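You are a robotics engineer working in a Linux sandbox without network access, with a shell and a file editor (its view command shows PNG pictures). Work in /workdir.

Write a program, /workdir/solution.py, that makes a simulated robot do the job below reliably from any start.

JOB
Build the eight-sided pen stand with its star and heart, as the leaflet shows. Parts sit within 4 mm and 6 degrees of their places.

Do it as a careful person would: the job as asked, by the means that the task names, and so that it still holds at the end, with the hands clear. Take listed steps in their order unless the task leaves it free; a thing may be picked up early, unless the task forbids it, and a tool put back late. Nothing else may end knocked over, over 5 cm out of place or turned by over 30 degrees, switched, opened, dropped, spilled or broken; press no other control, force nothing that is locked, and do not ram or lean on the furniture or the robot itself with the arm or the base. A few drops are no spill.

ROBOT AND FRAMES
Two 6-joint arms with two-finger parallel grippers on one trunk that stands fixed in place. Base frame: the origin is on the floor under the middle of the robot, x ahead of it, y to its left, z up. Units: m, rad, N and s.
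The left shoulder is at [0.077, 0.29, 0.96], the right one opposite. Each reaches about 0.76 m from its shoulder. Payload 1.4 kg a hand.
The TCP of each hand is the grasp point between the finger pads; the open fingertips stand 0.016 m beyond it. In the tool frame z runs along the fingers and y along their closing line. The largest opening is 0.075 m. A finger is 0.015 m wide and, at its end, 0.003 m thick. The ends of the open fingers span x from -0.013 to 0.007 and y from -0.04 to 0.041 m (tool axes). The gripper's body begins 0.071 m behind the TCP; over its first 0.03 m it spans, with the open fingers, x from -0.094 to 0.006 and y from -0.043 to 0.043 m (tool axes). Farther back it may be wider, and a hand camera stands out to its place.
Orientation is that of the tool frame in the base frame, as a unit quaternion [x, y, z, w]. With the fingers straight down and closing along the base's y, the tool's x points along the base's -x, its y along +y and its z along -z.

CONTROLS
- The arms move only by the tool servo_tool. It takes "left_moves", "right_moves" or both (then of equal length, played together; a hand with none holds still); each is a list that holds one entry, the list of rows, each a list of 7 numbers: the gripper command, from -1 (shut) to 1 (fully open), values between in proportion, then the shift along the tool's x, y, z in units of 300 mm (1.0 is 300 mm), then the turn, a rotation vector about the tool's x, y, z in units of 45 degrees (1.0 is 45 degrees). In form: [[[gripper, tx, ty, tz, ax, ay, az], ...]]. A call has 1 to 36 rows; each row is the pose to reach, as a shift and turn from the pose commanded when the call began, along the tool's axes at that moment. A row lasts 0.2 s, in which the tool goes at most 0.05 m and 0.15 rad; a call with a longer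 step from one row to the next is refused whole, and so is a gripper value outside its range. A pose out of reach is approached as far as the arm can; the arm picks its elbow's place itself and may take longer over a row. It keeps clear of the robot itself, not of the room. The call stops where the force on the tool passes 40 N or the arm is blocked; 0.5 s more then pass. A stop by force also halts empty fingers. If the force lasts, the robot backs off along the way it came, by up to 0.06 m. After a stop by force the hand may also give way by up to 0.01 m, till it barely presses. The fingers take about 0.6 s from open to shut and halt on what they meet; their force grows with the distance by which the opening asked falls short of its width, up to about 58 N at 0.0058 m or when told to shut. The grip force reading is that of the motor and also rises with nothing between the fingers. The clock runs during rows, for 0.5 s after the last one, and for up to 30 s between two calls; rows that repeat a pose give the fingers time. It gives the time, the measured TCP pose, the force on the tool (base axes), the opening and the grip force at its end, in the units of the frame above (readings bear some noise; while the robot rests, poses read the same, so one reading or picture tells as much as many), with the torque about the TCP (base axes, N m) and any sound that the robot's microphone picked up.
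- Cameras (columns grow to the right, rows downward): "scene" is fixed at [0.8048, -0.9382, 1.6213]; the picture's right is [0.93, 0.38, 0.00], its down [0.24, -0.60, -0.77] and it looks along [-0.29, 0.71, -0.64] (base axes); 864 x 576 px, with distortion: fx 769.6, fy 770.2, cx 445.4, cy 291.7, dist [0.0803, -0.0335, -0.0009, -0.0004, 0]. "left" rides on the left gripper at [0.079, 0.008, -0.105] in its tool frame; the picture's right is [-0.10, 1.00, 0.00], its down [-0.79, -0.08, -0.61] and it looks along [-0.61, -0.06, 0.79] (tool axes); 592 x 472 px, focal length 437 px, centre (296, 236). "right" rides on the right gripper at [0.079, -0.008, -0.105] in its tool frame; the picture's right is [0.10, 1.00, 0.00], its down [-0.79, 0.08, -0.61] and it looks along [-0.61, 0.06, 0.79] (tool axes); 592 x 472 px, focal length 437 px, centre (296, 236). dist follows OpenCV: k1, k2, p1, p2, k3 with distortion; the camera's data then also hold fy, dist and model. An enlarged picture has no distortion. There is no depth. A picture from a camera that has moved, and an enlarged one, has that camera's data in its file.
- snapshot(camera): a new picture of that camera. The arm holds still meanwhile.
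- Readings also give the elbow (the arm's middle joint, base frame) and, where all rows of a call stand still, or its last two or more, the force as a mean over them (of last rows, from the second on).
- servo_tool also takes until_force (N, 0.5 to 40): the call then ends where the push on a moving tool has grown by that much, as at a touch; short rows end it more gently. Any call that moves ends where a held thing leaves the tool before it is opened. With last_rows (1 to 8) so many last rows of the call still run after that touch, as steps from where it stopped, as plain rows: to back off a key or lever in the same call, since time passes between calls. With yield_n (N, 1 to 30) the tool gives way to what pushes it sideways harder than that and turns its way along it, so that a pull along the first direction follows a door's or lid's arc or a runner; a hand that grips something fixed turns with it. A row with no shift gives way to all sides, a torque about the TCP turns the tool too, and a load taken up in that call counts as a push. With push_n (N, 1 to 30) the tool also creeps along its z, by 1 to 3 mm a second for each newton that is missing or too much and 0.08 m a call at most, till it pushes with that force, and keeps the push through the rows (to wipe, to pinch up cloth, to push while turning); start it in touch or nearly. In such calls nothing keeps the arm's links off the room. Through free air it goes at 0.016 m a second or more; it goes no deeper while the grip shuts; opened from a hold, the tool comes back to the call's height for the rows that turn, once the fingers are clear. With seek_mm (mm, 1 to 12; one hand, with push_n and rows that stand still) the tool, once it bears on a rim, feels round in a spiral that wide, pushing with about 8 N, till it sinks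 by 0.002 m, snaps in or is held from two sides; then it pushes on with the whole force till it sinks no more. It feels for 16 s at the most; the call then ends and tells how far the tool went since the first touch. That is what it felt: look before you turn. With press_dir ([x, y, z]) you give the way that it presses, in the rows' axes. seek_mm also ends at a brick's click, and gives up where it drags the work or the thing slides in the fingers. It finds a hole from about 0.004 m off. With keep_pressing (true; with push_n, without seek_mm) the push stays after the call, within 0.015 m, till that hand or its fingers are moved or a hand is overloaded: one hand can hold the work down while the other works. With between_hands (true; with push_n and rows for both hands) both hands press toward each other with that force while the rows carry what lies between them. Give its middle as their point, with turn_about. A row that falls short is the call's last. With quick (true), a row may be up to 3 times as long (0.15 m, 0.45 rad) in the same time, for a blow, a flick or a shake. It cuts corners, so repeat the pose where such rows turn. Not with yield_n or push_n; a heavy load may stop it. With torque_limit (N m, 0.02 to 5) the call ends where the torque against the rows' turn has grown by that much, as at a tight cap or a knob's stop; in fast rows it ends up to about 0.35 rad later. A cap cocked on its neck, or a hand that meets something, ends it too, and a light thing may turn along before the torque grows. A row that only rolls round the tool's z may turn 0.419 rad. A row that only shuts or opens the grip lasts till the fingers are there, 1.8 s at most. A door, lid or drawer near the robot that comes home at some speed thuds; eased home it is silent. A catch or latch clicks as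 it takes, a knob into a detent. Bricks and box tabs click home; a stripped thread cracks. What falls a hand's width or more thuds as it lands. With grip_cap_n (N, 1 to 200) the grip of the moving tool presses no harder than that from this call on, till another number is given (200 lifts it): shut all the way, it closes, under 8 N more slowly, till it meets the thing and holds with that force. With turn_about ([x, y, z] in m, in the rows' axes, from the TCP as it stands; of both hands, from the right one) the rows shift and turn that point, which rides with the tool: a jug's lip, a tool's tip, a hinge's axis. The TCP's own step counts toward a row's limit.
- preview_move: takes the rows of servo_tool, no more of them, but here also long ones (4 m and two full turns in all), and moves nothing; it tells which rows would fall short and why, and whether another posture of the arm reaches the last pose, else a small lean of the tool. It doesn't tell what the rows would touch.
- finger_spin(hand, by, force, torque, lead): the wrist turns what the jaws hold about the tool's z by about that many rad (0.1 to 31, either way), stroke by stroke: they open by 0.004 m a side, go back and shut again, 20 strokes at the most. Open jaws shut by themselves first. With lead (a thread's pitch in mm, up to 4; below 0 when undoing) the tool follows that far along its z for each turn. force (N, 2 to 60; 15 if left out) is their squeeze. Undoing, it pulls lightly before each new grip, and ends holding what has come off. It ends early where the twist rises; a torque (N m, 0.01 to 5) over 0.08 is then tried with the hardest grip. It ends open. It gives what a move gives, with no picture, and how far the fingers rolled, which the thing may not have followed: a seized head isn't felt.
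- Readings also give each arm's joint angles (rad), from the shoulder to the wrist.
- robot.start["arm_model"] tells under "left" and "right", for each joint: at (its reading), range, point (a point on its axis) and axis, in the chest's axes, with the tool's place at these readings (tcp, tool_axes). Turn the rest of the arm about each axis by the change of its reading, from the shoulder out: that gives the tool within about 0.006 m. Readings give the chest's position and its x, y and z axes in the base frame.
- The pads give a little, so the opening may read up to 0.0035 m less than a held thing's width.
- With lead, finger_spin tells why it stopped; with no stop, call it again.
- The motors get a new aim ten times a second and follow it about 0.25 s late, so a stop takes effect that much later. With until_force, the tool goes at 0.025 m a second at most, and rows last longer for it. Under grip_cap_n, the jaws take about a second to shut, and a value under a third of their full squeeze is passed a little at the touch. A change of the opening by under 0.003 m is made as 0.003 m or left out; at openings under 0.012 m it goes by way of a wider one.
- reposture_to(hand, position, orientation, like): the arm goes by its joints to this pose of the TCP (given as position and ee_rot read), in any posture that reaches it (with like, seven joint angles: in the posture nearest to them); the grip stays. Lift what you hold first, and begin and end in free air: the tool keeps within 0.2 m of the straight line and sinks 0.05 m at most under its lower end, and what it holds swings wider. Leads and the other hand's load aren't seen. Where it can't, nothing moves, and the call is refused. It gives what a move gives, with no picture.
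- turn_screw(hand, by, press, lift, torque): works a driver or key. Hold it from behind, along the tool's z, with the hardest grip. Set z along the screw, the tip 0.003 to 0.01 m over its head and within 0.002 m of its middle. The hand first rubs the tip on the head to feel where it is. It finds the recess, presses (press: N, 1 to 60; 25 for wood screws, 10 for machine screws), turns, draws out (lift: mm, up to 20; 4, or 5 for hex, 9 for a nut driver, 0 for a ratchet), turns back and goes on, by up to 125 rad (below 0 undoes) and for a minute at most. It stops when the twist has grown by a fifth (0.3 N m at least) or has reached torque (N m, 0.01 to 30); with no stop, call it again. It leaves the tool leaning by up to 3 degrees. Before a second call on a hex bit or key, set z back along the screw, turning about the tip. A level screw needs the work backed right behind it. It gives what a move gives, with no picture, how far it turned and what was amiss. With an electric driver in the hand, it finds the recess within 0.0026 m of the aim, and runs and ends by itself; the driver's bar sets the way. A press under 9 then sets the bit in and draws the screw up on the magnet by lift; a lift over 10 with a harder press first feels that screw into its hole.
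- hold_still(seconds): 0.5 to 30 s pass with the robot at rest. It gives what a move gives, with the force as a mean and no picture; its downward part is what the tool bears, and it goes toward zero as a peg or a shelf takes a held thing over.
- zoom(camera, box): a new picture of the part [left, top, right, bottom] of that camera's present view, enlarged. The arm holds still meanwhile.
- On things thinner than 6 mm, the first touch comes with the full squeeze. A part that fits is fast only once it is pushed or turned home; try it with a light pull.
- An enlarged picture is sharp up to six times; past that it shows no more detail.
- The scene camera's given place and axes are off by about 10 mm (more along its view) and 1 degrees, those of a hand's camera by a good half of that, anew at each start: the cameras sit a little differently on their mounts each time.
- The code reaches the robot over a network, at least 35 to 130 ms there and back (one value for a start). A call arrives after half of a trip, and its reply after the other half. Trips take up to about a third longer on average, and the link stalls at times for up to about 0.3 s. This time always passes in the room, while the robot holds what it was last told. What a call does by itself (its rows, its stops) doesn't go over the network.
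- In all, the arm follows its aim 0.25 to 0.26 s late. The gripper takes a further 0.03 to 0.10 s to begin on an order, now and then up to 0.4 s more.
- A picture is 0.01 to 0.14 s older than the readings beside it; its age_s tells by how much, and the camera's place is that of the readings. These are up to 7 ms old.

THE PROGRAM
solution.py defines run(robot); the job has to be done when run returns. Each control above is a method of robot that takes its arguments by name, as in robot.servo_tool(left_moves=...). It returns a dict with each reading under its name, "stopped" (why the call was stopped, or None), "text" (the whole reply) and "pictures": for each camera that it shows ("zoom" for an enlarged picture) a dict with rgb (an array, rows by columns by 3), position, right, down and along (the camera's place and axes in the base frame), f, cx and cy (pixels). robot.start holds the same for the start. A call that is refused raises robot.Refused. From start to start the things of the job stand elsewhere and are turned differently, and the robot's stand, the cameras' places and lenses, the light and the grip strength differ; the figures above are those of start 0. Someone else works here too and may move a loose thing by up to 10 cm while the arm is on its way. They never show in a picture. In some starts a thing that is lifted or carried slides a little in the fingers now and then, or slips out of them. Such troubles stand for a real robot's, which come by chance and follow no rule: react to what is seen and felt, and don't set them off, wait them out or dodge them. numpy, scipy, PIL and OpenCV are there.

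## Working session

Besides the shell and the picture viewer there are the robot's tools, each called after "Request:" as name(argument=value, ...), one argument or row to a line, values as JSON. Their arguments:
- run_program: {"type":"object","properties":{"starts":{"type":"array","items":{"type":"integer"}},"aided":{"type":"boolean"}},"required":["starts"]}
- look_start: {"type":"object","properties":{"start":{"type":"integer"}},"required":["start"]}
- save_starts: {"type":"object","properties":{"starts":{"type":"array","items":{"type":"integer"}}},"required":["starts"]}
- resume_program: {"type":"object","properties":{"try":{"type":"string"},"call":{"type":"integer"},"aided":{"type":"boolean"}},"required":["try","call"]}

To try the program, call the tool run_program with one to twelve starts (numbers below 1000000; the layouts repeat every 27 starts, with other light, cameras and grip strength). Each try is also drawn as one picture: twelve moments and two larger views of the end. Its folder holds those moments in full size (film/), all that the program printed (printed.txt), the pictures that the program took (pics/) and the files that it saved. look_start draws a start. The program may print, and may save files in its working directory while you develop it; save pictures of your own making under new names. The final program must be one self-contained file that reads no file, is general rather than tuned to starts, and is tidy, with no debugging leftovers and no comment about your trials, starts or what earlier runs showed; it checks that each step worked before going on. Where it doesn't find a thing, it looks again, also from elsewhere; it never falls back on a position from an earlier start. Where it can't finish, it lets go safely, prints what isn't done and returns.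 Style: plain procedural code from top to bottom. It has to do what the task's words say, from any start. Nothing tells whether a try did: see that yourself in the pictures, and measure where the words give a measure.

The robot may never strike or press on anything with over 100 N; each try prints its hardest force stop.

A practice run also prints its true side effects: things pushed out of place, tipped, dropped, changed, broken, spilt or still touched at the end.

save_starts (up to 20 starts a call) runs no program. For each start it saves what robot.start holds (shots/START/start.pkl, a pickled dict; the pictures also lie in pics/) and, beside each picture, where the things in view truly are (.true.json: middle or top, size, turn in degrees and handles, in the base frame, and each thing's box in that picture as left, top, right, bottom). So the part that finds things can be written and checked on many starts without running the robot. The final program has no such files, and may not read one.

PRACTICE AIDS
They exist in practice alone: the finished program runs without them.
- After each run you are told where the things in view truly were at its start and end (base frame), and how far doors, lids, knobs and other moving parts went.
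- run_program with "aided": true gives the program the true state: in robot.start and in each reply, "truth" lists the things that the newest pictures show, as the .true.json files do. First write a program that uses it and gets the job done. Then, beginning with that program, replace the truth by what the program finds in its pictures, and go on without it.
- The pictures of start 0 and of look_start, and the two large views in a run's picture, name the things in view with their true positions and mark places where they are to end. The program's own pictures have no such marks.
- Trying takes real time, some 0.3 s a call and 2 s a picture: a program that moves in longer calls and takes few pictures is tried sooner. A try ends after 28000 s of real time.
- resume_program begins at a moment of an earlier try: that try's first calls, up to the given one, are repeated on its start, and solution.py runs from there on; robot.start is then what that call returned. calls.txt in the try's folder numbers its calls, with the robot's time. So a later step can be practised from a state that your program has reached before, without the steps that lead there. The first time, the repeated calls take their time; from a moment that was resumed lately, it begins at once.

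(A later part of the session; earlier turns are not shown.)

```bash
cd /workdir && cat src/d_arm.py src/e_robot.py src/f_space.py src/g_room.py
```

```text
# ---------------------------------------------------------------- the arms' geometry and its errors

SIDE = dict(right=1, left=-1)
JOINT_LOW = np.array([-2.583, -1.536, 0.035, -1.536, 0.035, -2.059])
JOINT_HIGH = np.array([3.019, 2.059, 3.054, 1.536, 3.107, 2.059])
UPPER_ARM, FOREARM, FOREARM_SET, WRIST_LINK = 0.264, 0.245, 0.06, 0.074
TCP_FROM_WRIST = np.array([0.044, 0, 0.1663])
# An arm's errors: six joint offsets, the shift and turn of its camera, the shift and turn of its foot.
ERROR_SPREAD = np.r_[[0.04] * 6, [0.006] * 3, [0.01] * 3, [0.015] * 3, [0.004] * 3]


def shoulder(hand):
    return np.array([0.06, -0.3 * SIDE[hand], 0.96])


def about(axis, angle, position=(0, 0, 0)):
    """A pose at a position, turned about the x (0), y (1) or z (2) axis."""
    result = np.eye(4)
    i, j = (axis + 1) % 3, (axis + 2) % 3
    result[i, i] = result[j, j] = np.cos(angle)
    result[j, i], result[i, j] = np.sin(angle), -np.sin(angle)
    result[:3, 3] = position
    return result


def forward(hand, q):
    side = SIDE[hand]
    return (about(2, side * q[0], shoulder(hand)) @ about(1, q[1], (0.02, 0, 0)) @ about(1, q[2], (0, 0, UPPER_ARM))
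            @ about(1, q[3], (-FOREARM_SET, 0, FOREARM)) @ about(0, side * (q[4] - np.pi / 2), (0, 0, WRIST_LINK))
            @ about(2, side * q[5]) @ pose(TCP_FROM_WRIST))


def backward(hand, frame):
    """The joint angles for a tool pose, and how much farther the elbow could stretch."""
    side = SIDE[hand]
    wrist = frame[:3, 3] - frame[:3, :3] @ TCP_FROM_WRIST - shoulder(hand)
    bearing = np.arctan2(wrist[1], wrist[0])
    axes = (about(2, -bearing) @ frame)[:3, :3]
    pitch = np.arctan2(axes[0, 2], axes[2, 2]) % (2 * np.pi)
    out = np.hypot(*wrist[:2]) - 0.02 - WRIST_LINK * np.sin(pitch)
    high = wrist[2] - WRIST_LINK * np.cos(pitch)
    lower, kink = np.hypot(FOREARM, FOREARM_SET), np.arctan2(FOREARM_SET, FOREARM)
    bend = np.arccos(np.clip((out ** 2 + high ** 2 - UPPER_ARM ** 2 - lower ** 2) / (2 * UPPER_ARM * lower), -1, 1))
    lift = np.arctan2(out, high) - np.arctan2(lower * np.sin(bend), UPPER_ARM + lower * np.cos(bend))
    q = [side * bearing, lift, bend + kink, pitch - lift - bend - kink,
         np.pi / 2 + side * np.arcsin(np.clip(-axes[1, 2], -1, 1)), side * np.arctan2(axes[1, 0], axes[1, 1])]
    return np.array(q), UPPER_ARM + lower - np.hypot(out, high)


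def foot_of(errors):
    return pose(errors[12:15], rot(errors[15:18]))


def true_tool(hand, q, errors):
    return foot_of(errors) @ forward(hand, q + errors[:6])


def link_points(hand, q):
    """Points along the upper arm and the forearm."""
    upper = about(2, SIDE[hand] * q[0], shoulder(hand)) @ about(1, q[1], (0.02, 0, 0))
    lower = upper @ about(1, q[2], (0, 0, UPPER_ARM)) @ shift(x=-FOREARM_SET)
    return np.vstack([carry(link, np.outer(np.linspace(0, UPPER_ARM, 16), UP)) for link in (upper, lower)])


def true_mount(mount, errors):
    return mount @ pose(errors[6:9], rot(errors[9:12]))


# ---------------------------------------------------------------- moving the arms

job = SimpleNamespace()
SHAKE = np.array([0.012, 0.03, -0.03, 0.025, 0.012, 0.012])
LAG = np.array([0.0042, 0.017, 0.012, 0.014, 0.0075, 0.005])
FULL_OPENING = 0.075


class Stuck(Exception):
    """A step cannot be finished."""


def call(control, **arguments):
    reply = getattr(job.robot, control)(**arguments)
    if "left_position" in reply:
        job.reading = reply
    return reply


def read_tool(hand):
    return pose(job.reading[hand + "_position"], Rotation.from_quat(job.reading[hand + "_ee_rot"]).as_matrix())


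def joints(hand):
    return backward(hand, read_tool(hand))[0]


def tool_at(hand, q):
    return true_tool(hand, q, job.arms[hand].errors)


def tool(hand):
    return tool_at(hand, joints(hand))


def opening(hand):
    return job.reading[hand + "_width"]


def joints_for(hand, frame):
    """The joint readings at which the tool truly has this pose, and the margin (m) by which it is in reach."""
    errors = job.arms[hand].errors
    q, slack = backward(hand, inv(foot_of(errors)) @ frame)
    q = q - errors[:6]
    wrist = carry(frame, -TCP_FROM_WRIST)[:2]
    off_body = min(np.hypot(*(wrist - shoulder(hand)[:2])) - 0.17, np.hypot(*wrist) - 0.19)
    stretch = backward(hand, forward(hand, q))[1] if q[2] > 0.3 else -0.01
    return q, min(slack, stretch, 0.1 * np.minimum(q - JOINT_LOW, JOINT_HIGH - q).min(), off_body)


def in_reach(hand, frames):
    return all(joints_for(hand, frame)[1] > 6 * MM for frame in frames)


def hand_pose(point, heading, tilt):
    """The TCP at a point; the fingers, leaning by tilt from straight down, point along the heading and close across it."""
    return pose(point) @ turn(z=heading) @ turn(y=-tilt) @ np.diag([-1.0, 1, -1, 1])


def bearing(hand, point):
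    return np.arctan2(*(point - shoulder(hand))[1::-1])


def send(hand, commands, **options):
    """Sends joint angles as rows."""
    arm = job.arms[hand]
    while len(commands):
        steps = [inv(forward(hand, arm.sent)) @ forward(hand, q) for q in commands[:36]]
        count = next((k for k, step in enumerate(steps) if np.linalg.norm(rotvec(step)) > 2.6), len(steps))
        rows = [[float(x) for x in (arm.grip, *step[:3, 3] / 0.3, *rotvec(step) / (45 * DEG))] for step in steps[:count]]
        reply = call("servo_tool", **{hand + "_moves": [rows]}, **options)
        arm.sent, commands = commands[count - 1], commands[count:]
        if reply["stopped"] or "out of reach" in reply["text"]:
            for each in job.arms if reply["stopped"] else [hand]:
                job.arms[each].aim = job.arms[each].sent = joints(each)
            if "left the tool" in reply["text"]:
                arm.load = None
            raise Stuck(f"the {hand} arm was stopped: {reply['stopped'] or 'out of reach'}")


def play(hand, path):
    """Moves along joint angles, each joint led by what its friction holds back."""
    arm = job.arms[hand]
    lead, commands = arm.sent - arm.sag - arm.aim, []
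    for q in path:
        lead = np.clip(lead + np.clip(4 * (q - arm.aim), -0.6 * LAG, 0.6 * LAG), -LAG, LAG)
        commands.append(q + lead + arm.sag)
        arm.aim = q
    send(hand, commands)


def eased(count):
    return (1 - np.cos(np.pi * np.arange(1, count + 1) / count)) / 2


def gap_between(first, second):
    return np.linalg.norm((second - first)[:3, 3]), np.linalg.norm(rotvec(inv(first) @ second))


def between(first, second, part):
    return pose(first[:3, 3] + part * (second - first)[:3, 3], first[:3, :3] @ rot(part * rotvec(inv(first) @ second)))


def paced(hand, curve, pace):
    """Joint angles along a curve (from 0 to 1), eased, with at most pace (m) or 3 * pace (rad) a row."""
    frames = [forward(hand, curve(part)) for part in np.linspace(0, 1, 21)]
    fastest = max(max(far, turned / 3) for far, turned in map(gap_between, frames, frames[1:])) * 20
    return [curve(part) for part in eased(max(2, int(np.ceil(fastest * np.pi / 2 / pace))))]


def straight(hand, start, goal, pace):
    first = tool_at(hand, start)
    return paced(hand, lambda part: joints_for(hand, between(first, goal, part))[0], pace)


def step_through(hand, *goals, pace=0.003):
    """Moves through these poses in short, even steps."""
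    start, path = tool_at(hand, job.arms[hand].aim), []
    for goal in goals:
        far, turned = gap_between(start, goal)
        count = max(3, int(np.ceil(max(far, turned / 3) / pace)))
        path += [joints_for(hand, between(start, goal, (k + 1) / count))[0] for k in range(count)]
        start = goal
    play(hand, path)


def nudge(hand, goal):
    """Moves to a nearby pose from where the tool has really got to."""
    job.arms[hand].aim = joints(hand)
    step_through(hand, goal, pace=0.002)


def shaken(q, strength=1.0, count=18):
    """Commands that wiggle ever less about a posture, so that the joints' friction doesn't hold them off it."""
    return [q + SHAKE * strength * (-1) ** k * (1 - k / count) for k in range(count + 1)]


def settle(hand, goal, within_mm=1.5, tries=2):
    """Brings the tool to a nearby pose in spite of the friction."""
    arm = job.arms[hand]
    wanted = joints_for(hand, goal)[0]
    for _ in range(tries):
        send(hand, [q + arm.sag for q in straight(hand, arm.aim, goal, 0.012) + shaken(wanted)])
        arm.aim = joints(hand)
        far, turned = gap_between(tool(hand), goal)
        arm.sag = np.clip(arm.sag + 0.4 * (wanted - arm.aim), -0.04, 0.04)
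        if max(far, 0.1 * turned) < within_mm * MM:
            return


def grip(hand, width, force=200, rows=4):
    """Sets the fingers' opening and the most that they squeeze. Gives the opening that they reach."""
    arm = job.arms[hand]
    arm.grip = float(np.clip(2 * width / FULL_OPENING - 1, -1, 1))
    send(hand, [arm.sent] * rows, grip_cap_n=force)
    return opening(hand)


# ---------------------------------------------------------------- keeping clear of things

HULLS = dict(
    base=[prism(box(-104, 52, -52, 52), 0, 13, 0), prism(box(-94, -62, -42, 42), 0, 29, 0),
          prism(circle(45.5, 8), 0, 29, 0), prism(circle(26, 8), 0, 41, 0)],
    holder=SHAPES["holder"], rim=[prism(circle(43.3, 8), 0, 18, 0)],
    liner=[prism(circle(29, 12), 0, 72, 0)], tipped=[prism(circle(29, 12), 0, 72, 0, ON_SIDE)],
    star=[prism(box(-5, 5, -2, 2), 0, 90, 0), prism(box(-26, 26, -2.5, 2.5), 88, 137, 0)],
    heart=[prism(box(-5, 5, -2, 2), 0, 45, 0), prism(box(-20, 20, -2.5, 2.5), 42, 77, 0)],
    **{kind: [prism(box(-10, 10, -2, 2), 0, 114, 0)] for kind in ("plain", "green", "stave")})
BLADE = [(15.5, -6), (8, -13), (0, -21), (-10, -31), (-20, -42), (-33, -60), (-44, -97)]


def hand_points(hand, width):
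    """Points on the fingers, the gripper's body, the wrist and the camera, in the tool's axes."""
    points = [(x, side * (width / MM / 2 + thick), z) for z, edge in BLADE for side in (-1, 1)
              for x in np.linspace(edge, 5.5, int(2 - edge / 16)) for thick in (0, 3 + 0.33 * (15.5 - z))]
    points += [(x, y, z) for x in np.linspace(-97, 7, 6) for y in np.linspace(-43, 43, 5) for z in (-56, -85)]
    points += [(x, y, z) for x, y in circle(29, 8, (-44, 0)) for z in (-110, -135, -160, -190)]
    points += [(x, -0.1 * x * SIDE[hand], -124) for x in range(0, 71, 10)]
    points += [(91, -9 * SIDE[hand], -121) + rot((0, -37.7 * DEG, 0)) @ spot for spot in product((-10, 0, 10), repeat=3)]
    return np.array(points) * MM


def hull_points(things):
    return np.vstack([carry(frame, hull["points"][::4]) for kind, frame in things for hull in HULLS[kind]])


def gaps_to(points, things):
    """How far each point is at least from the things."""
    gaps = np.full(len(points), 0.2)
    for kind, frame in things:
        for hull in HULLS[kind]:
            near = np.flatnonzero(np.linalg.norm(points - carry(frame, hull["middle"]), axis=1) < hull["radius"] + 0.05)
            planes = hull["planes"] @ inv(frame)
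            gaps[near] = np.minimum(gaps[near], (points[near] @ planes[:, :3].T + planes[:, 3]).max(1))
    return gaps


def other_hand(hand):
    return "left" if hand == "right" else "right"


def things_of(names):
    return [(job.kinds[name], job.poses[name]) for name in names]


def standing(*but):
    """The names of the things whose place is known, apart from those in a hand."""
    return [name for name in job.poses if name not in but and all(name != arm.load for arm in job.arms.values())]


def group_of(name):
    """A thing and what stands in it."""
    return [name] + [other for other in standing() if job.stands_in.get(other) == name]


def loaded_points(hand, width):
    arm = job.arms[hand]
    load = [hull_points([(job.kinds[arm.load], arm.hold)])] if arm.load else []
    return np.vstack([hand_points(hand, width)] + load)


def clearances(hand, frames, width, but=()):
    """For each tool pose, the least gap from the hand and its load to the things, the table and the other hand."""
    own = loaded_points(hand, width)
    points = np.vstack([carry(frame, own) for frame in frames])
    other = other_hand(hand)
    neighbour = cKDTree(carry(tool(other), loaded_points(other, opening(other))))
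    gaps = np.minimum(gaps_to(points, things_of(standing(*but))), points[:, 2] - TABLE)
    gaps = np.minimum(gaps, neighbour.query(points, distance_upper_bound=0.08)[0] - 0.025)
    return gaps.reshape(len(frames), -1).min(1)


def raised(hand, frame, height, back):
    """The pose lifted, and drawn toward the shoulder by back or by as much more as its reach asks."""
    inward = -turn(z=bearing(hand, frame[:3, 3]))[:3, 0]
    choices = [pose(height * UP + inward * (back + more)) @ frame for more in np.arange(0, 0.2, 0.01)]
    return next((choice for choice in choices if joints_for(hand, choice)[1] > 0.003), frame)


def travel(hand, goal, pace=0.04):
    """Goes to a pose in free air, over or round what is in the way."""
    arm = job.arms[hand]
    start, width = tool_at(hand, arm.aim), opening(hand)
    if joints_for(hand, goal)[1] < 0:
        raise Stuck(f"the {hand} hand cannot reach a pose that it needs")
    needed = min(0.02, clearances(hand, [start, goal], width).min() - 2 * MM)
    routes = []
    for level, back in [(0, 0)] + [(level, back) for back in (0, 0.06, 0.14) for level in (0.86, 0.9, 0.94, 0.98, 1.02)]:
        ends = [raised(hand, end, max(level - end[2, 3], 0), back) for end in (start, goal)]
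        first, last = (joints_for(hand, end)[0] for end in ends)
        route = paced(hand, lambda part: first + part * (last - first), pace)
        if level:
            route = straight(hand, arm.aim, ends[0], 0.6 * pace) + route + straight(hand, last, goal, 0.6 * pace)
        else:
            route = paced(hand, lambda part: arm.aim + part * (joints_for(hand, goal)[0] - arm.aim), pace)
        fine = [a + part * (b - a) for a, b in zip([arm.aim] + route, route) for part in (1 / 3, 2 / 3, 1)]
        routes.append((clearances(hand, [tool_at(hand, q) for q in fine], width).min(), route))
        if routes[-1][0] >= needed:
            break
    gap, route = max(routes, key=lambda entry: entry[0])
    if gap < min(needed, 4 * MM):
        raise Stuck(f"the {hand} hand finds no free way")
    play(hand, route)


# ---------------------------------------------------------------- the free part of the table

CELL = 4 * MM
MAP_CORNER, MAP_SIZE = np.array([0.0, -0.7]), (275, 300)


def map_table(view, things):
    """For each cell of the table's level, how far it lies from all that is neither bare table nor one of the things."""
    cells = MAP_CORNER + CELL * np.moveaxis(np.indices(MAP_SIZE), 0, -1)
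    pixels = project(view, np.dstack([cells, np.full(MAP_SIZE, TABLE)])).astype(np.float32)
    shade = cv2.GaussianBlur(np.log(view["rgb"] + 0.05), (0, 0), 1.0)
    change = np.sqrt(sum(cv2.Sobel(shade, -1, *way, scale=1 / 8) ** 2 for way in ((1, 0), (0, 1)))).max(2)
    border = cv2.dilate(((change > 0.02) | (view["classes"] != OTHER)).astype(np.uint8), np.ones((3, 3)))
    plain = (cv2.remap(border, pixels[..., 0], pixels[..., 1], cv2.INTER_NEAREST) == 0) & within(view, pixels)
    plain = cv2.morphologyEx(plain.astype(np.uint8), cv2.MORPH_OPEN, np.ones((3, 3)))
    _, patches = cv2.connectedComponents(plain, connectivity=4)
    covered = (trace(view, pixels.reshape(-1, 2), things)[2] >= 0).reshape(MAP_SIZE).astype(np.uint8)
    spanned = np.zeros(MAP_SIZE, np.uint8)
    cv2.fillConvexPoly(spanned, cv2.convexHull(((hull_points(things)[:, :2] - MAP_CORNER) / CELL).astype(np.int32)[:, ::-1].copy()), 1)
    bare = np.isin(patches, patches[(spanned > 0) & (patches > 0)])
    free = cv2.morphologyEx((bare | (covered > 0) | (spanned > 0)).astype(np.uint8), cv2.MORPH_CLOSE, np.ones((7, 7)))
    return cv2.distanceTransform(free, cv2.DIST_L2, 5) * CELL


def room_at(points):
    cells = np.clip(np.rint((np.asarray(points)[..., :2] - MAP_CORNER) / CELL).astype(int), 0, np.array(MAP_SIZE) - 1)
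    return job.room[cells[..., 0], cells[..., 1]]


def clear_of_leaflet(points):
    """Whether the points keep off the leaflet, which leans back from where the free table ends beyond the holder."""
    x, y, z = carry(inv(job.poses["holder"]), points).T
    feet = np.c_[np.maximum(x, 0), y - 0.35 * z, 0 * z]
    return not ((feet[:, 1] > 0.115) & (room_at(carry(job.poses["holder"], feet)) == 0)).any()


def is_free(hand, frame, name):
    """Whether the open hand can come down to this pose without touching anything but the thing named."""
    return (in_reach(hand, [frame, lifted(frame, 0.03)]) and clear_of_leaflet(carry(frame, hand_points(hand, FULL_OPENING)))
            and clearances(hand, [lifted(frame, 0.006), lifted(frame, 0.03)], FULL_OPENING, [name]).min() > 4 * MM)
```

```bash
cd /workdir && cat src/i_handle.py src/k_fallen.py
```

```text
# ---------------------------------------------------------------- taking hold, measuring what is held, letting go

PAD = np.array([-4.5, 0, 5.5]) * MM
# For each kind of thing: the opening to come down with, its width between the fingers (mm), and the squeeze (N).
GRIPS = dict(liner=(75, 56, 8), rim=(34, 13.5, 30), plain=(26, 3, 200), green=(26, 3, 200), star=(26, 4, 200), heart=(26, 4, 200))
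# For each part that goes into a hole: how high it is gripped, half its foot's width (mm), its lean on entering
# (degrees, forward and sideways), and the opening to let go with (mm).
STICKS = dict(plain=(108, 9.75, 5, 4.5, 14), green=(108, 9.75, 5, 7, 14),
              star=(112, 4.75, -10, 2, 26), heart=(66, 4.75, -10, 2, 22))


def pad_pose(point, heading, tilt):
    """As hand_pose, with the middle of the finger pads at the point."""
    return hand_pose(point, heading, tilt) @ pose(-PAD)


def load_pose(hand):
    return tool(hand) @ job.arms[hand].hold


def tool_for(hand, frame):
    """The tool pose that gives the load this pose."""
    return frame @ inv(job.arms[hand].hold)


def facing(hand, name, hold, spot):
    """The spot, turned as far as the thing's symmetry allows so that the hand points away from its shoulder."""
    period = PERIOD[job.kinds[name]]
    return spot @ turn(z=period * round(wrap(bearing(hand, spot[:3, 3]) - heading_of(spot @ inv(hold))) / period))


def upright(name):
    return about(2, yaw_of(job.poses[name]), job.poses[name][:3, 3])


def as_taken(name, grasp):
    """The pose that a thing takes when the fingers close on it: upright, and the rim with a wall flat between them."""
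    pad = pose(carry(grasp, PAD))
    skew = wrap(heading_of(grasp) - yaw_of(job.poses[name]), 45 * DEG) if name == "rim" else 0
    return pad @ turn(z=skew) @ inv(pad) @ upright(name)


def wobble():
    """Poses of the rim, from the level of the staves' tops, that draw in the staves that lean out.

    Its low side goes round, coming down outside each stave and rising again farther in.
    """
    return [shift(6 * MM * np.cos(angle), 6 * MM * np.sin(angle)) @ turn(-7 * DEG * np.sin(low), 7 * DEG * np.cos(low))
            for angle in np.arange(0, 570, 15) * DEG for low in [max(angle - 90 * DEG, 0)]]


def grasps_on(hand, name):
    """Tool poses in which to take a part, the best first."""
    kind, frame = job.kinds[name], upright(name)
    way = bearing(hand, frame[:3, 3])
    if kind == "liner":
        return [pad_pose(carry(frame, (0, 0, 0.056 + 0.0003 * (tilt - 45))), way + swing * DEG, tilt * DEG)
                for tilt in range(45, 71, 5) for swing in (0, 20, -20, 40, -40)]
    if kind == "rim":
        frame = frame @ turn(z=45 * DEG * round(wrap(way - yaw_of(frame)) / (45 * DEG)))
        flats = [frame @ turn(z=swing * DEG) for swing in (0, 45, -45)]
        ways = [(2.3, 0, tilt) for tilt in (45, 50, 55)] + [(-4, skew, 55) for skew in (0, 20, -20)]
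        return [pad_pose(carry(flat, np.array([along, side * 33.3, 20]) * MM), yaw_of(flat) + skew * DEG, tilt * DEG)
                for along, skew, tilt in ways for flat in flats for side in (1, -1)]
    spot = carry(frame, np.array([3, 0, STICKS[kind][0]]) * MM)
    return [pad_pose(spot, yaw_of(frame), tilt * DEG) for tilt in (*range(35, 71, 5), 47.5)]


def choose_grasp(hand, name, spot):
    """The grasp that is best clear and in reach both where the part is and where it is to go; None if there is none."""
    kind = job.kinds[name]
    width, lean = GRIPS[kind][0] * MM, STICKS[kind][2] * DEG if kind in STICKS else 0
    best, best_merit = None, 0
    for grasp in grasps_on(hand, name):
        hold = inv(grasp) @ as_taken(name, grasp)
        place = facing(hand, name, hold, spot)
        stops = [place, lifted(place, 0.02), lifted(place, 0.035) @ turn(y=lean)]
        swayed = [lifted(place, 0.011) @ sway for sway in wobble()[6:30:3] if name == "rim" and spot[2, 3] > TABLE + 0.1]
        poses = [grasp, lifted(grasp, 0.03)] + [stop @ inv(hold) for stop in stops]
        slack = min(joints_for(hand, frame)[1] for frame in poses + [stop @ inv(hold) for stop in swayed])
        gap = min(clearances(hand, poses[:2], width, [name]).min(),
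                  clearances(hand, poses[2:], width, [name] + (group_of("base") if name in STAVES else [])).min())
        merit = (min(slack, 0.012 if name == "rim" else 0.02) + 2 * min(gap, 0.006)) / (1 + misses_like(grasp) // 2)
        if slack > 6 * MM and gap > 2 * MM and merit > best_merit + 1 * MM:
            best, best_merit = grasp, merit
    return best


def misses_like(grasp):
    """How many grasps like this one have failed since the last one that held."""
    return sum(np.hypot(*np.divide(gap_between(grasp, missed), (0.02, 15 * DEG))) < 1 for missed in job.misses)


def pinch(hand, name, grasp, wide, width, force):
    """Comes down on a grasp with the fingers so wide, and shuts them; they have to stop at about this width."""
    support = job.stands_in.get(name, name)
    job.misses.append(grasp)
    grip(hand, wide)
    travel(hand, raised(hand, grasp, 0.045, 0.03 if name == "liner" else 0.0))
    settle(hand, lifted(grasp, 0.026))
    if not is_in_place(support):
        raise Stuck(f"the {job.kinds[support]} is not where it was")
    step_through(hand, grasp, pace=0.004)
    if gap_between(tool(hand), grasp)[0] > 3.5 * MM:
        nudge(hand, grasp)
    if abs(grip(hand, 0, force, 4 if force > 10 else 8) - width) > max(2 * MM, 0.2 * width):
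        raise Stuck(f"the {hand} hand missed the {job.kinds[name]} part")
    job.misses.clear()


def pick(hand, names, spot):
    """Lifts one of these parts, held so that it can be put at the spot."""
    arm = job.arms[hand]
    if arm.load:
        return
    locate(job.stands_in.get(names[0], names[0]))
    for name in names:
        grasp = choose_grasp(hand, name, spot)
        if grasp is not None:
            break
    else:
        raise Stuck(f"the {hand} hand cannot reach the {job.kinds[names[0]]} part")
    wide, width, force = GRIPS[job.kinds[name]]
    job.holds[name] = inv(grasp) @ as_taken(name, grasp)
    pinch(hand, name, grasp, wide * MM, width * MM, force)
    off_centre = (inv(grasp) @ tool(hand))[1, 3]
    arm.load, arm.hold = name, shift(y=off_centre) @ inv(tool(hand)) @ as_taken(name, grasp)
    job.stands_in.pop(name, None)
    step_through(hand, lifted(grasp, 0.02), raised(hand, grasp, 0.04, 0), pace=0.006)


def stand_views(cameras, points, doubt, others):
    """Views of the base and these points, each matched to the base.

    The scene camera tells if the base has moved. If it has not, yet a hand's view misses it, that arm's errors are learnt anew.
    """
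    views = []
    for camera in cameras:
        base = things_of(["base"])
        wanted = np.vstack([carry(job.poses["base"], np.c_[circle(0.055, 8), np.full(8, 0.02)]), points])
        view = look(camera, wanted, doubt + 6 * MM)
        if camera != "scene":
            share = aim_camera(view, base, others, 8 * MM)
            if share < 0.4 and views and sight(camera, look(camera), ["base", "holder"], 0.06):
                view = look(camera, wanted, doubt + 6 * MM)
                share = aim_camera(view, base, others, 8 * MM)
            if share >= 0.4:
                views.append(view)
        elif not is_hidden(view, base):
            motion, share = fit([view], base, others, reaches_for(2.5 * doubt), LEVEL)
            if share < 0.4:
                raise Stuck("the base is not where it was")
            displace(group_of("base"), motion)
            views.append(view)
    if not views:
        raise Stuck("the base is not to be seen")
    return views


def measure(hand, name, frame, doubt, spread, pivot):
    """Matches a part near a pose at the base, through the scene camera and that of the other hand. Gives its pose, or None."""
    part = [(job.kinds[name], frame)]
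    views = stand_views(["scene", other_hand(hand)], points_of(part), doubt, things_of(standing("base", name)) + part)
    motion, share = best_fit(views, part, things_of(standing(name)), doubt, spread, pivot)
    return motion @ frame if share > 0.45 else None


def measure_load(hand, doubt, needed=True):
    """Measures how the hand holds its load. Gives whether the load was to be seen."""
    arm = job.arms[hand]
    spread = [doubt] * 3 + [doubt / 0.5, doubt / 0.06, doubt / 0.5]
    seen = measure(hand, arm.load, load_pose(hand), doubt, spread, tool(hand) @ pose(PAD))
    if seen is not None:
        arm.hold = inv(tool(hand)) @ seen
    elif needed:
        raise Stuck(f"the {job.kinds[arm.load]} part is not where the {hand} hand should hold it")
    return seen is not None


def let_go(hand, width, place):
    """Opens the fingers, rises, and notes the load's place."""
    arm = job.arms[hand]
    here = tool(hand)
    job.poses[arm.load], arm.load = place, None
    grip(hand, width)
    step_through(hand, lifted(here, 0.02), raised(hand, here, 0.05, 0), pace=0.006)


# ---------------------------------------------------------------- taking up a stick that has fallen
# Lying, it can be held only by its edges. So the right hand takes it up and passes it to the left one.

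LYING = turn(y=90 * DEG) @ turn(z=90 * DEG)
TIP = np.array([5.5, 0, 15.5]) * MM
EDGE_OPENING = 0.036


def likeness(view, things, others):
    """How closely the outline of things that lie about here can be laid on a view."""
    things = moved(fit([view], things, others, reaches_for(0), [2 * MM] * 3 + [2 * DEG] * 3)[0], things)
    outline, scale = outline_of(view, things, others), view["f"] / distance_to(view, things)
    if not len(outline[0]):
        return 0
    offsets, weights = find_edges(view, outline, max(1.5 * MM * scale, 1.5))
    return ((weights > 0.1) * np.exp(-(offsets / scale / (0.5 * MM)) ** 2) - 0.33).sum()


def match_fallen(views, kind, middle, others):
    """Fits a stick to the views, near this pose of its middle at the table's level or above. Gives its pose, or None."""
    centre, tries = shift(z=middle_of(kind)), []
    for along, (level, slope) in product((0, -0.04, 0.04), ((2, 0), (12, 0), (22, 0), (14, 14), (14, -14))):
        spot = on_level(views[0], project(views[0], carry(middle, (0, 0, along))), TABLE + level * MM)
        pivot = pose(spot, middle[:3, :3]) @ turn(x=slope * DEG)
        part = [(kind, pivot @ inv(centre))]
        flat = level < 5
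        spread = [6 * MM, 1e-6, 6 * MM, 1e-5, 8 * DEG, 1e-5] if flat else [6 * MM] * 3 + [8 * DEG] * 3
        motion, share = fit(views, part, others, reaches_for(0.02), spread, pivot)
        if flat or points_of(moved(motion, part))[:, 2].min() > TABLE - 3 * MM:
            tries.append((agreement(views, moved(motion, part), others), share, motion @ pivot))
    merit, share, middle = max(tries, key=lambda entry: entry[0])
    ends = [middle @ turn(y=end) @ inv(centre) for end in (0, np.pi)]
    frame = max(ends, key=lambda end: sum(likeness(view, [(kind, end)], others) for view in views))
    inner = carry(frame, points_of([(kind, np.eye(4))]) * (0.5, 0, 0.95))
    stands_out = max(gain(view, inner, [(kind, frame)] + others, others) for view in views) > 0.2
    return frame if share > 0.55 and merit > 40 and stands_out else None


def find_fallen(name):
    """Searches for a stick that lies on the table or on something low. Gives whether it is found."""
    kind = job.kinds[name]
    others, lying = things_of(standing(name)), lifted(LYING, TABLE + 2 * MM)
    for camera in outlooks():
        guesses = [motion @ lying for motion in search(look(camera), [(kind, lying)], others, KEY_COLOUR[kind], 2 * np.pi)]
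        for guess in [guess for guess in guesses if room_at(points_of([(kind, guess)])).max() > 0][:3]:
            cameras = sorted(job.lenses, key=lambda other: other != camera)
            views = stand_views(cameras, points_of([(kind, guess)]), 0.015, things_of(standing("base", name)))
            frame = match_fallen(views, kind, guess @ shift(z=middle_of(kind)), others)
            if frame is not None:
                job.poses[name] = frame
                job.stands_in.pop(name, None)
                return True
    return False


def edge_grasps(hand, name, skew):
    """Free grasps on a lying stick's edges with the fingertips on the ground, the best first. Each as (tool pose, hold, opening).

    In one with a skew (degrees), the stick turns as the fingers shut. Those like one that has missed are left out.
    """
    frame, wide, found = job.poses[name], EDGE_OPENING + 0.3 * MM * skew, []
    body = np.array([point for point in hand_points(hand, wide) if point[2] < -0.03])
    for along in np.arange(12, STICKS[job.kinds[name]][0] - 25 * (name not in STAVES), 12) * MM:
        spot = frame @ shift(0, -1.5 * MM, along) @ inv(LYING)
        for turned, way, tilt in product({skew, -skew}, (0, np.pi), range(0, 55, 6)):
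            square = hand_pose((0, 0, 0), way, tilt * DEG) @ pose(-TIP)
            grasp = spot @ turn(z=turned * DEG) @ square
            if not misses_like(grasp) and in_reach(hand, [grasp, lifted(grasp, 0.03)]) and clear_of_leaflet(carry(grasp, body)):
                gap = min(clearances(hand, [lifted(grasp, height * MM) for height in (5, 20, 40)], wide, [name]).min(),
                          gaps_to(carry(grasp, body), things_of(standing(name))).min() - 3 * MM)
                cost = abs(tilt - 24) / 30 + abs(along - 0.045) / 0.05 - min(gap, 0.005) / 0.002
                if gap > 2 * MM:
                    found.append((cost, grasp, inv(spot @ square) @ frame, wide))
    return [entry[1:] for entry in sorted(found, key=lambda entry: entry[0])]


def take_by_edges(hand, name, grasp, hold, wide):
    """Comes down till the fingertips touch the ground beside a lying stick, shuts them and lifts it."""
    arm = job.arms[hand]
    job.misses.append(grasp)
    grip(hand, wide)
    travel(hand, raised(hand, grasp, 0.05, 0))
    settle(hand, lifted(grasp, 0.015))
    step_through(hand, lifted(grasp, -4 * MM), pace=0.002)
    if abs(grip(hand, 0, 30) - 2 * STICKS[job.kinds[name]][1] * MM) > 4 * MM:
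        raise Stuck(f"the {hand} hand missed the {job.kinds[name]} part")
    job.misses.clear()
    arm.load, arm.hold = name, hold
    step_through(hand, lifted(grasp, 0.02), raised(hand, grasp, 0.05, 0), pace=0.005)


def lay_down(hand):
    """Lays the stick in a hand as flat as it can on a free spot that suits the right hand."""
    arm = job.arms[hand]
    stick, choices = hull_points([(job.kinds[arm.load], arm.hold)]), []
    for x, y, swing, tilt in product(np.arange(0.3, 0.7, 0.025), np.arange(-0.3, 0.3, 0.025), range(-60, 61, 20), range(0, 61, 8)):
        spot = np.array([x, y, TABLE])
        if room_at(spot) > 0.02:
            goal = hand_pose(spot, bearing(hand, spot) + swing * DEG, tilt * DEG)
            heights = carry(goal, np.vstack([stick, TIP]))[:, 2]
            cost = (abs(np.hypot(*(spot - shoulder("right"))[:2]) - 0.48) + 3 * np.ptp(heights)
                    + 0.1 * abs(wrap(heading_of(goal) - bearing("right", spot), np.pi)))
            choices.append((cost, lifted(goal, TABLE - heights.min())))

    def suits(goal):
        below = carry(goal, stick) * (1, 1, 0) + (TABLE + 6 * MM) * UP
        room = min(room_at(below).min(), gaps_to(below, things_of(standing())).min())
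        return (in_reach(hand, [goal, lifted(goal, 0.03)]) and room > 0.018
                and clearances(hand, [lifted(goal, 0.012)], EDGE_OPENING)[0] > 0.008)

    goal = next(filter(suits, (goal for _, goal in sorted(choices, key=lambda entry: entry[0]))), None)
    if goal is None:
        raise Stuck(f"there is no free place for the {job.kinds[arm.load]} part")
    travel(hand, raised(hand, goal, 0.04, 0))
    step_through(hand, lifted(goal, 0.015), goal)
    let_go(hand, EDGE_OPENING, goal @ arm.hold)
    park(hand)


def plan_pass(right_hold, left_hold):
    """Poses of both tools at which a stick can go from the right hand to the left one; None if there are none."""
    body, left_own = hand_points("right", EDGE_OPENING), hand_points("left", EDGE_OPENING)
    best, best_merit = None, 0.01
    for flip in (0, np.pi):
        relative = right_hold @ turn(z=flip) @ inv(left_hold)
        left_body = np.vstack([carry(relative @ shift(z=-back), left_own) for back in (0, 0.02, 0.04, 0.1)])
        between_wrists = np.linalg.norm(carry(relative, -TCP_FROM_WRIST) + TCP_FROM_WRIST)
        if cKDTree(body).query(left_body)[0].min() < 0.02 or between_wrists < 0.15:
            continue
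        for x, y, swing, tilt, roll in product((0.36, 0.44), (-0.06, 0.04), range(-40, 41, 20),
                                               range(0, 91, 15), range(-90, 91, 20)):
            spot = np.array([x, y, 0.98])
            right = hand_pose(spot, bearing("right", spot) + swing * DEG, tilt * DEG) @ turn(z=roll * DEG)
            merit = min(joints_for("left", right @ relative @ shift(z=-back))[1] for back in (0, 0.1))
            if merit > best_merit:
                merit = min(merit, joints_for("right", right)[1], joints_for("right", right @ shift(z=-0.04))[1])
            if merit > best_merit and gaps_to(carry(right, np.r_[body, left_body]), things_of(standing())).min() > 0.02:
                best, best_merit = (right, right @ relative), merit
    return best


def pass_over(name, right, left):
    """Passes the stick from the right hand to the left one, with the tools at these poses."""
    left_on_stick = inv(right @ job.arms["right"].hold) @ left
    travel("right", right)
    settle("right", right)
    measure_load("right", 8 * MM, needed=False)
    left = load_pose("right") @ left_on_stick
    grip("left", EDGE_OPENING)
    travel("left", left @ shift(z=-0.1))
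    settle("left", left @ shift(z=-0.03))
    step_through("left", left)
    if abs(grip("left", 0) - GRIPS[job.kinds[name]][1] * MM) > 2 * MM:
        grip("left", EDGE_OPENING)
        step_through("left", left @ shift(z=-0.1), pace=0.006)
        raise Stuck(f"the left hand missed the {job.kinds[name]} part")
    job.arms["right"].load, job.arms["left"].load, job.arms["left"].hold = None, name, job.holds[name]
    grip("right", EDGE_OPENING)
    step_through("right", right @ shift(z=-0.04), pace=0.005)
    park("right")


def take_up(name):
    """Gets a stick that was found lying back into the left hand. Where it lies awkwardly, it is first laid down better."""
    for _ in range(3):
        park("left")
        for grasp, hold, wide in edge_grasps("right", name, 0)[:10]:
            meeting = plan_pass(hold, job.holds[name])
            if meeting:
                take_by_edges("right", name, grasp, hold, wide)
                return pass_over(name, *meeting)
        hand, choice = next(((hand, choice) for skew in (0, 20, 35, 48) for hand in ("right", "left")
                             for choice in edge_grasps(hand, name, skew)), (None, None))
        if hand is None:
            break
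        take_by_edges(hand, name, *choice)
        lay_down(hand)
        if not find_fallen(name):
            break
    raise Stuck(f"the fallen {job.kinds[name]} part cannot be taken up")


def fetch(names, spot):
    """Gets one of these sticks into the left hand. One that the hand went for before comes first, and may have fallen."""
    begun = [name for name in names if name in job.holds]
    if job.arms["left"].load:
        return
    if begun and find_fallen(begun[0]):
        take_up(begun[0])
    elif begun and begun[0] not in job.stands_in:
        raise Stuck(f"the {job.kinds[begun[0]]} part is lost")
    else:
        pick("left", begun or names, spot)
```

```bash
cd /workdir && cat src/m_build.py src/y_run.py; cat dev/dry.py
```

```text
# ---------------------------------------------------------------- the leaflet's steps

MOUTH, SEAT_DEPTH, RIM_SEAT = 29.6 * MM, 16 * MM, 117 * MM
SLOTS = dict(star=shift(-78 * MM, 24 * MM, MOUTH), heart=shift(-78 * MM, -24 * MM, MOUTH))
SIDE_STEPS = (-0.4, -0.4, -1.4, 0.6, -0.4, -2.4, 1.6, -1.4, 0.6)


def pocket(angle):
    """The mouth of the pocket that lies in this direction (degrees) from the ring's middle, in the base's axes."""
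    return turn(z=angle * DEG) @ shift(32.05 * MM, 0, MOUTH) @ turn(z=90 * DEG)


def target(hand, seat):
    """A place on the base, turned to suit the way that the hand holds its load."""
    arm = job.arms[hand]
    return facing(hand, arm.load, arm.hold, job.poses["base"] @ seat)


def offset_from(hand, seat):
    """Where the load is from a place on the base, in mm."""
    return (inv(target(hand, seat)) @ load_pose(hand))[:3, 3] / MM


def slouch(name, seat):
    """Measures a part that was let go in its seat. Gives its pose, and how far (m) its middle lies from its place."""
    hand = "left" if job.kinds[name] in STICKS else "right"
    spread = [1 * MM, 1 * MM, 2 * MM, 3 * DEG, 3 * DEG, 1 * DEG] if hand == "left" else [4 * MM] * 3 + [3 * DEG] * 3
    seen = measure(hand, name, seat, 6 * MM, spread, seat)
    if seen is None:
        return None, np.inf
    middle = shift(z=middle_of(job.kinds[name]))
    return seen, gap_between(seen @ middle, seat @ middle)[0] + max(lean_of(seen) - 5 * DEG, 0)


def centre_load(hand, seat):
    """Stands the load straight on the floor of its seat. Gives whether it is in that seat."""
    arm = job.arms[hand]
    for number, within_mm in enumerate((1.2, 1.2, 2, 2.5, 2.5)):
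        hidden = not measure_load(hand, 2 * MM, needed=False)
        foot = offset_from(hand, seat)
        top = inv(target(hand, seat)) @ load_pose(hand) @ shift(z=carry(inv(arm.hold), PAD)[2])
        if hidden or number == 4 or np.hypot(*foot[:2]) > 3.5 or (np.hypot(*top[:2, 3]) < within_mm * MM and foot[2] < 1.5):
            return np.hypot(*foot[:2]) <= 3.5 and foot[2] < 8.5
        nudge(hand, tool_for(hand, lifted(target(hand, seat), -0.5 * MM)))


def seat_load(hand, seat, width):
    """Lets go of the load in its seat and makes sure that it stays there. Gives False if it is not in the seat yet.

    An ornament or a rim that sags to one side as the fingers open is taken and straightened again.
    The fingers first follow an ornament that leans along them, so that they get the same hold on it as before.
    """
    arm = job.arms[hand]
    name, hold = arm.load, arm.hold
    for again in (True, True, False):
        if not centre_load(hand, seat):
            return False
        if name not in (*SLOTS, "rim") or not again:
            break
        grip(hand, width)
        place = target(hand, seat)
        seen, far = slouch(name, place)
        if far < 2 * MM:
            break
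        if name in SLOTS and seen is not None and abs(rotvec(inv(place) @ seen)[1]) > 1.5 * DEG:
            leaning = place @ turn(y=rotvec(inv(place) @ seen)[1])
            nudge(hand, leaning @ inv(hold))
            arm.hold = inv(tool(hand)) @ leaning
        grip(hand, 0, GRIPS[name][2])
        measure_load(hand, 8 * MM)
    job.stands_in[name] = "base"
    let_go(hand, width, target(hand, seat))
    seen, far = slouch(name, job.poses[name])
    if seen is None:
        raise Stuck(f"the {job.kinds[name]} part is lost")
    if far > 3.9 * MM:
        job.poses[name] = seen
        raise Stuck(f"the {job.kinds[name]} part sits crooked")
    job.fitted.add(name)
    return True


def stave_outside(rim):
    """Whether one of the staves looks more like standing outside the rim than inside it."""
    views = stand_views(["scene", "left"], points_of([("rim", rim)]), 2 * MM, things_of(standing("base")) + [("rim", rim)])
    top = np.array([(x, 0, z) for x in range(-6, 7, 2) for z in range(100, 111, 2)]) * MM
    inside = [(("plain", "green")[k % 2], job.poses["base"] @ lifted(pocket(45 * k), -SEAT_DEPTH)) for k in range(8)]
    for kind, frame in inside:
        leaning = frame @ turn(x=5 * DEG)
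        others = [("rim", rim)] + things_of(["liner"]) + [stave for stave in inside if stave[1] is not frame]
        points = np.r_[carry(frame, top), carry(leaning, top)]
        if sum(gain(view, points, [(kind, leaning)] + others, [(kind, frame)] + others) for view in views) > 0.29:
            return True
    return False


def lower_onto(seat, free):
    """Lowers the right hand's load onto a seat, from the height (mm) at which it is free of it.

    The rim goes down a little off the middle, so that the fingertip in it passes inside the staves' tops,
    and by other amounts if it lands on them.
    """
    name = job.arms["right"].load
    off_finger = carry(inv(job.arms["right"].hold), PAD) * (-1, -1, 0) * (name == "rim")

    def at(height, sway=np.eye(4)):
        return tool_for("right", lifted(target("right", seat), height * MM) @ sway)

    park("left")
    travel("right", raised("right", at(free), 0.03, 0))
    measure_load("right", 8 * MM)
    for share in (0.1, 0.1, 0.04, 0.1, 0.04, 0.0):
        if tilt_of(at(0)) > 75 * DEG:
            raise Stuck(f"the {name} has turned in the fingers")
        aside = pose(share * off_finger)
        settle("right", at(free + 9))
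        measure_load("right", 3 * MM)
        if np.hypot(*offset_from("right", seat)[:2]) > 2.5:
            continue
        if name == "rim":
            sways = wobble()
            step_through("right", at(free + 7, sways[0]), at(free - 3, sways[0]))
            play("right", [joints_for("right", at(free - 3, sway))[0] for sway in sways])
            step_through("right", at(free - 3, aside), pace=0.002)
        step_through("right", at(free - 6, aside), pace=0.002)
        if offset_from("right", seat)[2] > free - 2:
            settle("right", at(free - 6, aside), tries=1)
        if offset_from("right", seat)[2] < free - 2:
            step_through("right", at(1, aside), at(-2), pace=0.002)
            measure_load("right", 3 * MM)
            down = offset_from("right", seat)[2] < 3 and not (name == "rim" and stave_outside(load_pose("right")))
            if down and seat_load("right", seat, GRIPS[name][0] * MM):
                return
        step_through("right", lifted(tool("right"), 0.012))
    raise Stuck(f"the {name} does not go down on its seat")


def insert(mouth, way):
    """Puts the foot of the left hand's load into a narrow hole, coming from one side of it (way).

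    The part leans, lands with the low corner of its foot in the hole, and is pushed on till the rest follows.
    It leans to that side as well, so that the fingertips pass the tops of its neighbours.
    """
    _, half_width, lean, side_lean, release = STICKS[job.kinds[job.arms["left"].load]]
    signs = np.array([np.sign(lean), way, 1])

    def at(x, y, z, leaning):
        low_corner = half_width * np.sin(leaning * abs(lean) * DEG)
        return tool_for("left", target("left", mouth) @ pose(signs * (x, y, z + low_corner) * MM)
                        @ turn(-way * np.sqrt(leaning) * side_lean * DEG, leaning * lean * DEG, 0))

    def foot():
        return signs * offset_from("left", mouth)

    park("right")
    travel("left", raised("left", at(-3, 32, 0, 1), 0.026, 0))
    step_through("left", at(-3, 22, 20, 1))
    measure_load("left", 8 * MM)
    for side in SIDE_STEPS:
        step_through("left", at(-3, side + 7, 13, 1), pace=0.005)
        for _ in range(3):
            nudge("left", at(-3, side, 8, 1))
            measure_load("left", 3 * MM, needed=False)
            if abs(foot()[0] + 3) < 2.5 and abs(foot()[1] - side) < 0.8:
                break
        nudge("left", at(-2.5, side, -3, 1))
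        for push in (1.5, 4.5, 7.5):
            if foot()[0] < 0.5 and foot()[2] > -3:
                step_through("left", at(push, side, -5, 0.9), pace=0.001)
        if foot()[2] > -3:
            step_through("left", at(1, side, -8, 0.6), pace=0.002)
        if foot()[2] < -2.5:
            step_through("left", at(0, 0, -10, 0.2), at(0, 0, -17, 0))
            if foot()[2] < -6.5 and seat_load("left", lifted(mouth, -SEAT_DEPTH), release * MM):
                return
            step_through("left", lifted(tool("left"), (2 - foot()[2]) * MM))
        step_through("left", at(-3, side, 10, 1), pace=0.004)
    raise Stuck(f"the {job.kinds[job.arms['left'].load]} part does not go into its hole")


def place_base():
    """Brings the base beside the holder, at the nearer of the two turns for the plain staves."""
    locate("base")
    job.turns = sorted(PLAIN_TURNS, key=lambda block: gap_between(job.poses["base"], work_pose(block))[1]) + GREEN_TURNS
    bring_base(job.turns[0])


def fit_ring(name, block, height, free):
    """Puts the liner or the rim on.

    It goes by way of a better place on the table if it can't be taken well where it is, or is still held after a mishap.
    """
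    park("left")
    bring_base(job.turns[block])
    seat = job.poses["base"] @ shift(z=height)
    grasp = None
    if not job.arms["right"].load:
        locate(name)
        grasp = choose_grasp("right", name, seat)
    if grasp is None or tilt_of(grasp) > FLATTEST[name]:
        set_aside(name, [job.poses["base"]])
    pick("right", [name], seat)
    lower_onto(shift(z=height), free)
    park("right")


def fit_stave(number):
    """Turns the base so that the next pocket suits the left hand, and sets a stave of that pocket's colour in it."""
    block, outward = job.turns[number // 2], (1, -1)[number % 2]
    kind = "plain" if block in PLAIN_TURNS else "green"
    mouth = pocket(90 * outward - block - 180)
    bring_base(block)
    names = [name for name in STAVES if job.kinds[name] == kind and name not in job.fitted]
    fetch(names, job.poses["base"] @ lifted(mouth, -SEAT_DEPTH))
    insert(mouth, outward)


def fit_ornament(name):
    locate("base")
    fetch([name], job.poses["base"] @ lifted(SLOTS[name], -SEAT_DEPTH))
    insert(SLOTS[name], -1)


def check_star():
    """Sets the star anew if it was pushed crooked while the heart went in."""
    if "star" in job.fitted:
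        park("left")
        locate("base")
        if slouch("star", job.poses["star"])[1] < 3.9 * MM:
            return
        job.fitted.remove("star")
    fit_ornament("star")


STEPS = [("find the parts", survey, ()),
         ("bring the base into reach", place_base, ()),
         ("put on the liner", fit_ring, ("liner", 0, MOUTH, 12)),
         *[(f"set stave {number + 1}", fit_stave, (number,)) for number in range(8)],
         ("put on the rim", fit_ring, ("rim", -1, RIM_SEAT, 11)),
         ("set the star", fit_ornament, ("star",)),
         ("set the heart", fit_ornament, ("heart",)),
         ("make sure that the star still stands straight", check_star, ())]


def regroup():
    """After a mishap: draws the hands back, and lays down a stick that is held by its edges."""
    for hand, arm in job.arms.items():
        if arm.load and opening(hand) < 0.4 * GRIPS[job.kinds[arm.load]][1] * MM:
            arm.load = None
        if not arm.load and arm.grip == -1:
            grip(hand, min(opening(hand) + 0.02, FULL_OPENING))
    for hand, arm in sorted(job.arms.items(), key=lambda entry: entry[1].load is not None):
        here = tool(hand)
        if here[2, 3] < 0.95:
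            step_through(hand, raised(hand, here, 0.025, 0), raised(hand, here, 0.05, 0), pace=0.006)
        park(hand)
    for hand, arm in job.arms.items():
        if arm.load and arm.load not in RADIUS and opening(hand) > 7 * MM:
            lay_down(hand)


def finish():
    """Leaves both hands empty and clear."""
    regroup()
    for hand, arm in job.arms.items():
        if arm.load in RADIUS:
            set_aside(arm.load, [job.poses["base"]])
        elif arm.load:
            lay_down(hand)


def attempt(step, arguments):
    """Does a step, and again after a mishap. Gives whether it is done."""
    for number in range(8):
        try:
            if number:
                regroup()
            step(*arguments)
            return True
        except (Stuck, job.robot.Refused, ValueError) as trouble:
            print("Trouble:", trouble)
    return False


def run(robot):
    begin(robot)
    not_done = []
    for task, step, arguments in STEPS:
        if not_done or not attempt(step, arguments):
            not_done.append(task)
    if not attempt(finish, ()):
        not_done.append("draw the hands clear")
    print("Not done: " + "; ".join(not_done) if not_done else "The pen stand is built.")
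# dry run of the planning on saved layouts, with ideal arms and no vision
exec(open('dev/lib.py').read())
class Fake:
    class Refused(Exception): pass
NOTE=[]; CNT=[0,0]
def setq(hand,q):
    T=forward(hand,q); job.reading[hand+'_position']=T[:3,3]; job.reading[hand+'_ee_rot']=Rotation.from_matrix(T[:3,:3]).as_quat()
def send(hand,commands,**o):
    a=job.arms[hand]; CNT[0]+=1+len(commands)//37; CNT[1]+=len(commands)
    prev=a.sent
    for q in commands:
        f,t=gap_between(forward(hand,prev),forward(hand,q))
        if f>.05 or t>.15: NOTE.append('LONG %.3f %.2f'%(f,t))
        if q[2]<0.27 or (q<JOINT_LOW).any() or (q>JOINT_HIGH).any(): 
            import traceback; m='LIMIT(%s %s)'%([f.name for f in traceback.extract_stack()][-4:-2],np.flatnonzero((q<JOINT_LOW)|(q>JOINT_HIGH)))
            if m not in NOTE: NOTE.append(m)
        prev=q
    a.sent=commands[-1]; setq(hand,a.sent)
LAG=LAG*0
def grip(hand,width,force=200,rows=4):
    CNT[0]+=1
    job.reading[hand+'_width']=width if width else W[0]; job.arms[hand].grip=2*width/FULL_OPENING-1; return opening(hand)
def camgap(hand,grasp,name):
    own=hand_points(hand,0.03); own=own[own[:,0]>0.03]; g=min(gaps_to(carry(lifted(grasp,h),own),things_of(standing(name))).min() for h in (0,0.02,0.04,0.06,0.08))
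    return '(c%.0f)'%(g/MM) if g<0.015 else ''
_cg=choose_grasp
def choose_grasp(hand,name,spot):
    g=_cg(hand,name,spot)
    if g is not None:
        kind=job.kinds[name]; width,lean=GRIPS[kind][0]*MM,STICKS[kind][2]*DEG if kind in STICKS else 0
        hold=inv(g)@as_taken(name,g); place=facing(hand,name,hold,spot); P=[g,lifted(g,0.03)]+[x@inv(hold) for x in (place,lifted(place,0.02),lifted(place,0.035)@turn(y=lean))]
        sl=min(joints_for(hand,f)[1] for f in P); gp=min(clearances(hand,P[:2],width,[name]).min(),clearances(hand,P[2:],width,[name]+(group_of('base') if name in STAVES else [])).min())
        if sl<0.010 or gp<0.004: NOTE.append('[%s t%.0f s%.0f g%.0f]'%(name,tilt_of(g)/DEG,sl/MM,gp/MM))
    return g
W=[0]; _pinch=pinch
def pinch(hand,name,grasp,wide,width,force):
    W[0]=width; NOTE.append('%s:%d/%d'%(name.replace('stave ','s')[:4],round(np.arccos(-grasp[2,2])/DEG),round(wrap(heading_of(grasp)-bearing(hand,grasp[:3,3]))/DEG))+('e' if width==0.019 else '')+camgap(hand,grasp,name)); _pinch(hand,name,grasp,wide,width,force)
def refit(*a,**k): return True
def is_in_place(n): return True
def measure(hand,name,frame,*a): return frame
def stave_outside(r): return False
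_sa=set_aside
def set_aside(name,path): NOTE.append('ASIDE'); _sa(name,path); NOTE.append('->%.2f,%.2f'%tuple(job.poses[name][:2,3]))
_sb=slide_base
PATHS=[]
def slide_base(c,path): PATHS.append(path); _sb(c,path)
ims=[]
for s in map(int,sys.argv[1:]) if sys.argv[1:] else range(20):
    t0=time.time(); NOTE.clear(); PATHS.clear(); CNT[:]=[0,0]
    tr=truth_of(s); TT=true_things(tr); T=dict(TT); H=T['holder']
    st=pickle.load(open(f'shots/{s}/start.pkl','rb')); pic=st['pictures']['scene']
    r=Fake(); r.start=st; begin(r)
    for f in sorted(glob.glob('runs/0[3-6]*/ck_*_s1.pkl'),reverse=True):
        if int(f.split('/')[1].split('start')[1])%27==s%27:
            for h,a in pickle.load(open(f,'rb'))['arms'].items(): job.arms[h].errors[:6]=a.errors[:6]
            break
    v=make_view(pic,white_of(pic['rgb'])); aim_camera(v,TT,[],0.05); aim_camera(v,TT,[],0.01); job.room=map_table(v,TT)
    names=['holder','star','heart']+STAVES
    for n,(k,F) in zip(names,full_holder(H)):
        job.poses[n]=F; job.kinds[n]=k if k!='stave' else min((t for t in TT if t[0] in('plain','green')),key=lambda t:np.linalg.norm(t[1][:3,3]-F[:3,3]))[0]
    job.stands_in={n:'holder' for n in names[1:]}
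    for n in('liner','base','rim'): job.kinds[n]=n; job.poses[n]=T[n]
    choose_work_place(); park('right'); park('left'); rimpos=None
    try:
        for aim,step,args in STEPS[1:]:
            if args[:1]==('rim',): rimpos=job.poses['rim']
            if args[:1]==('liner',): linpos=job.poses['liner']
            step(*args); NOTE.append('|')
    except Stuck as e: NOTE.append('STUCK '+str(e))
    print(s,'y%.0f'%(job.across*1000),' '.join(NOTE).replace(' | ','|'),CNT,'%.0fs'%(time.time()-t0),flush=True)
    X,Y=np.meshgrid(np.arange(-120,640,2),np.arange(260,-300,-2)); P=carry(H,np.stack([X,Y,0*X],-1)*MM)
    U=project(v,P).astype(np.float32); im=cv2.remap(pic['rgb'][...,::-1],U[...,0],U[...,1],cv2.INTER_LINEAR).copy()
    px=lambda p:((carry(inv(H),p)[...,:2]/MM-(-120,260))/(2,-2)).astype(np.int32)
    for i,path in enumerate(PATHS):
        for F in path[::3]+path[-1:]: cv2.polylines(im,[px(carry(F,np.c_[box(-104,52,-52,52),[0]*4]*MM))],True,[(255,0,0),(0,150,0),(0,0,255),(0,0,0)][i%4],1)
    if rimpos is not None: cv2.circle(im,tuple(px(rimpos[:3,3])),21,(200,0,200),2); cv2.circle(im,tuple(px(linpos[:3,3])),14,(0,200,255),2)
    ims.append(im)
montage(ims,5,1,labels=sys.argv[1:] or [str(i) for i in range(20)])
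```

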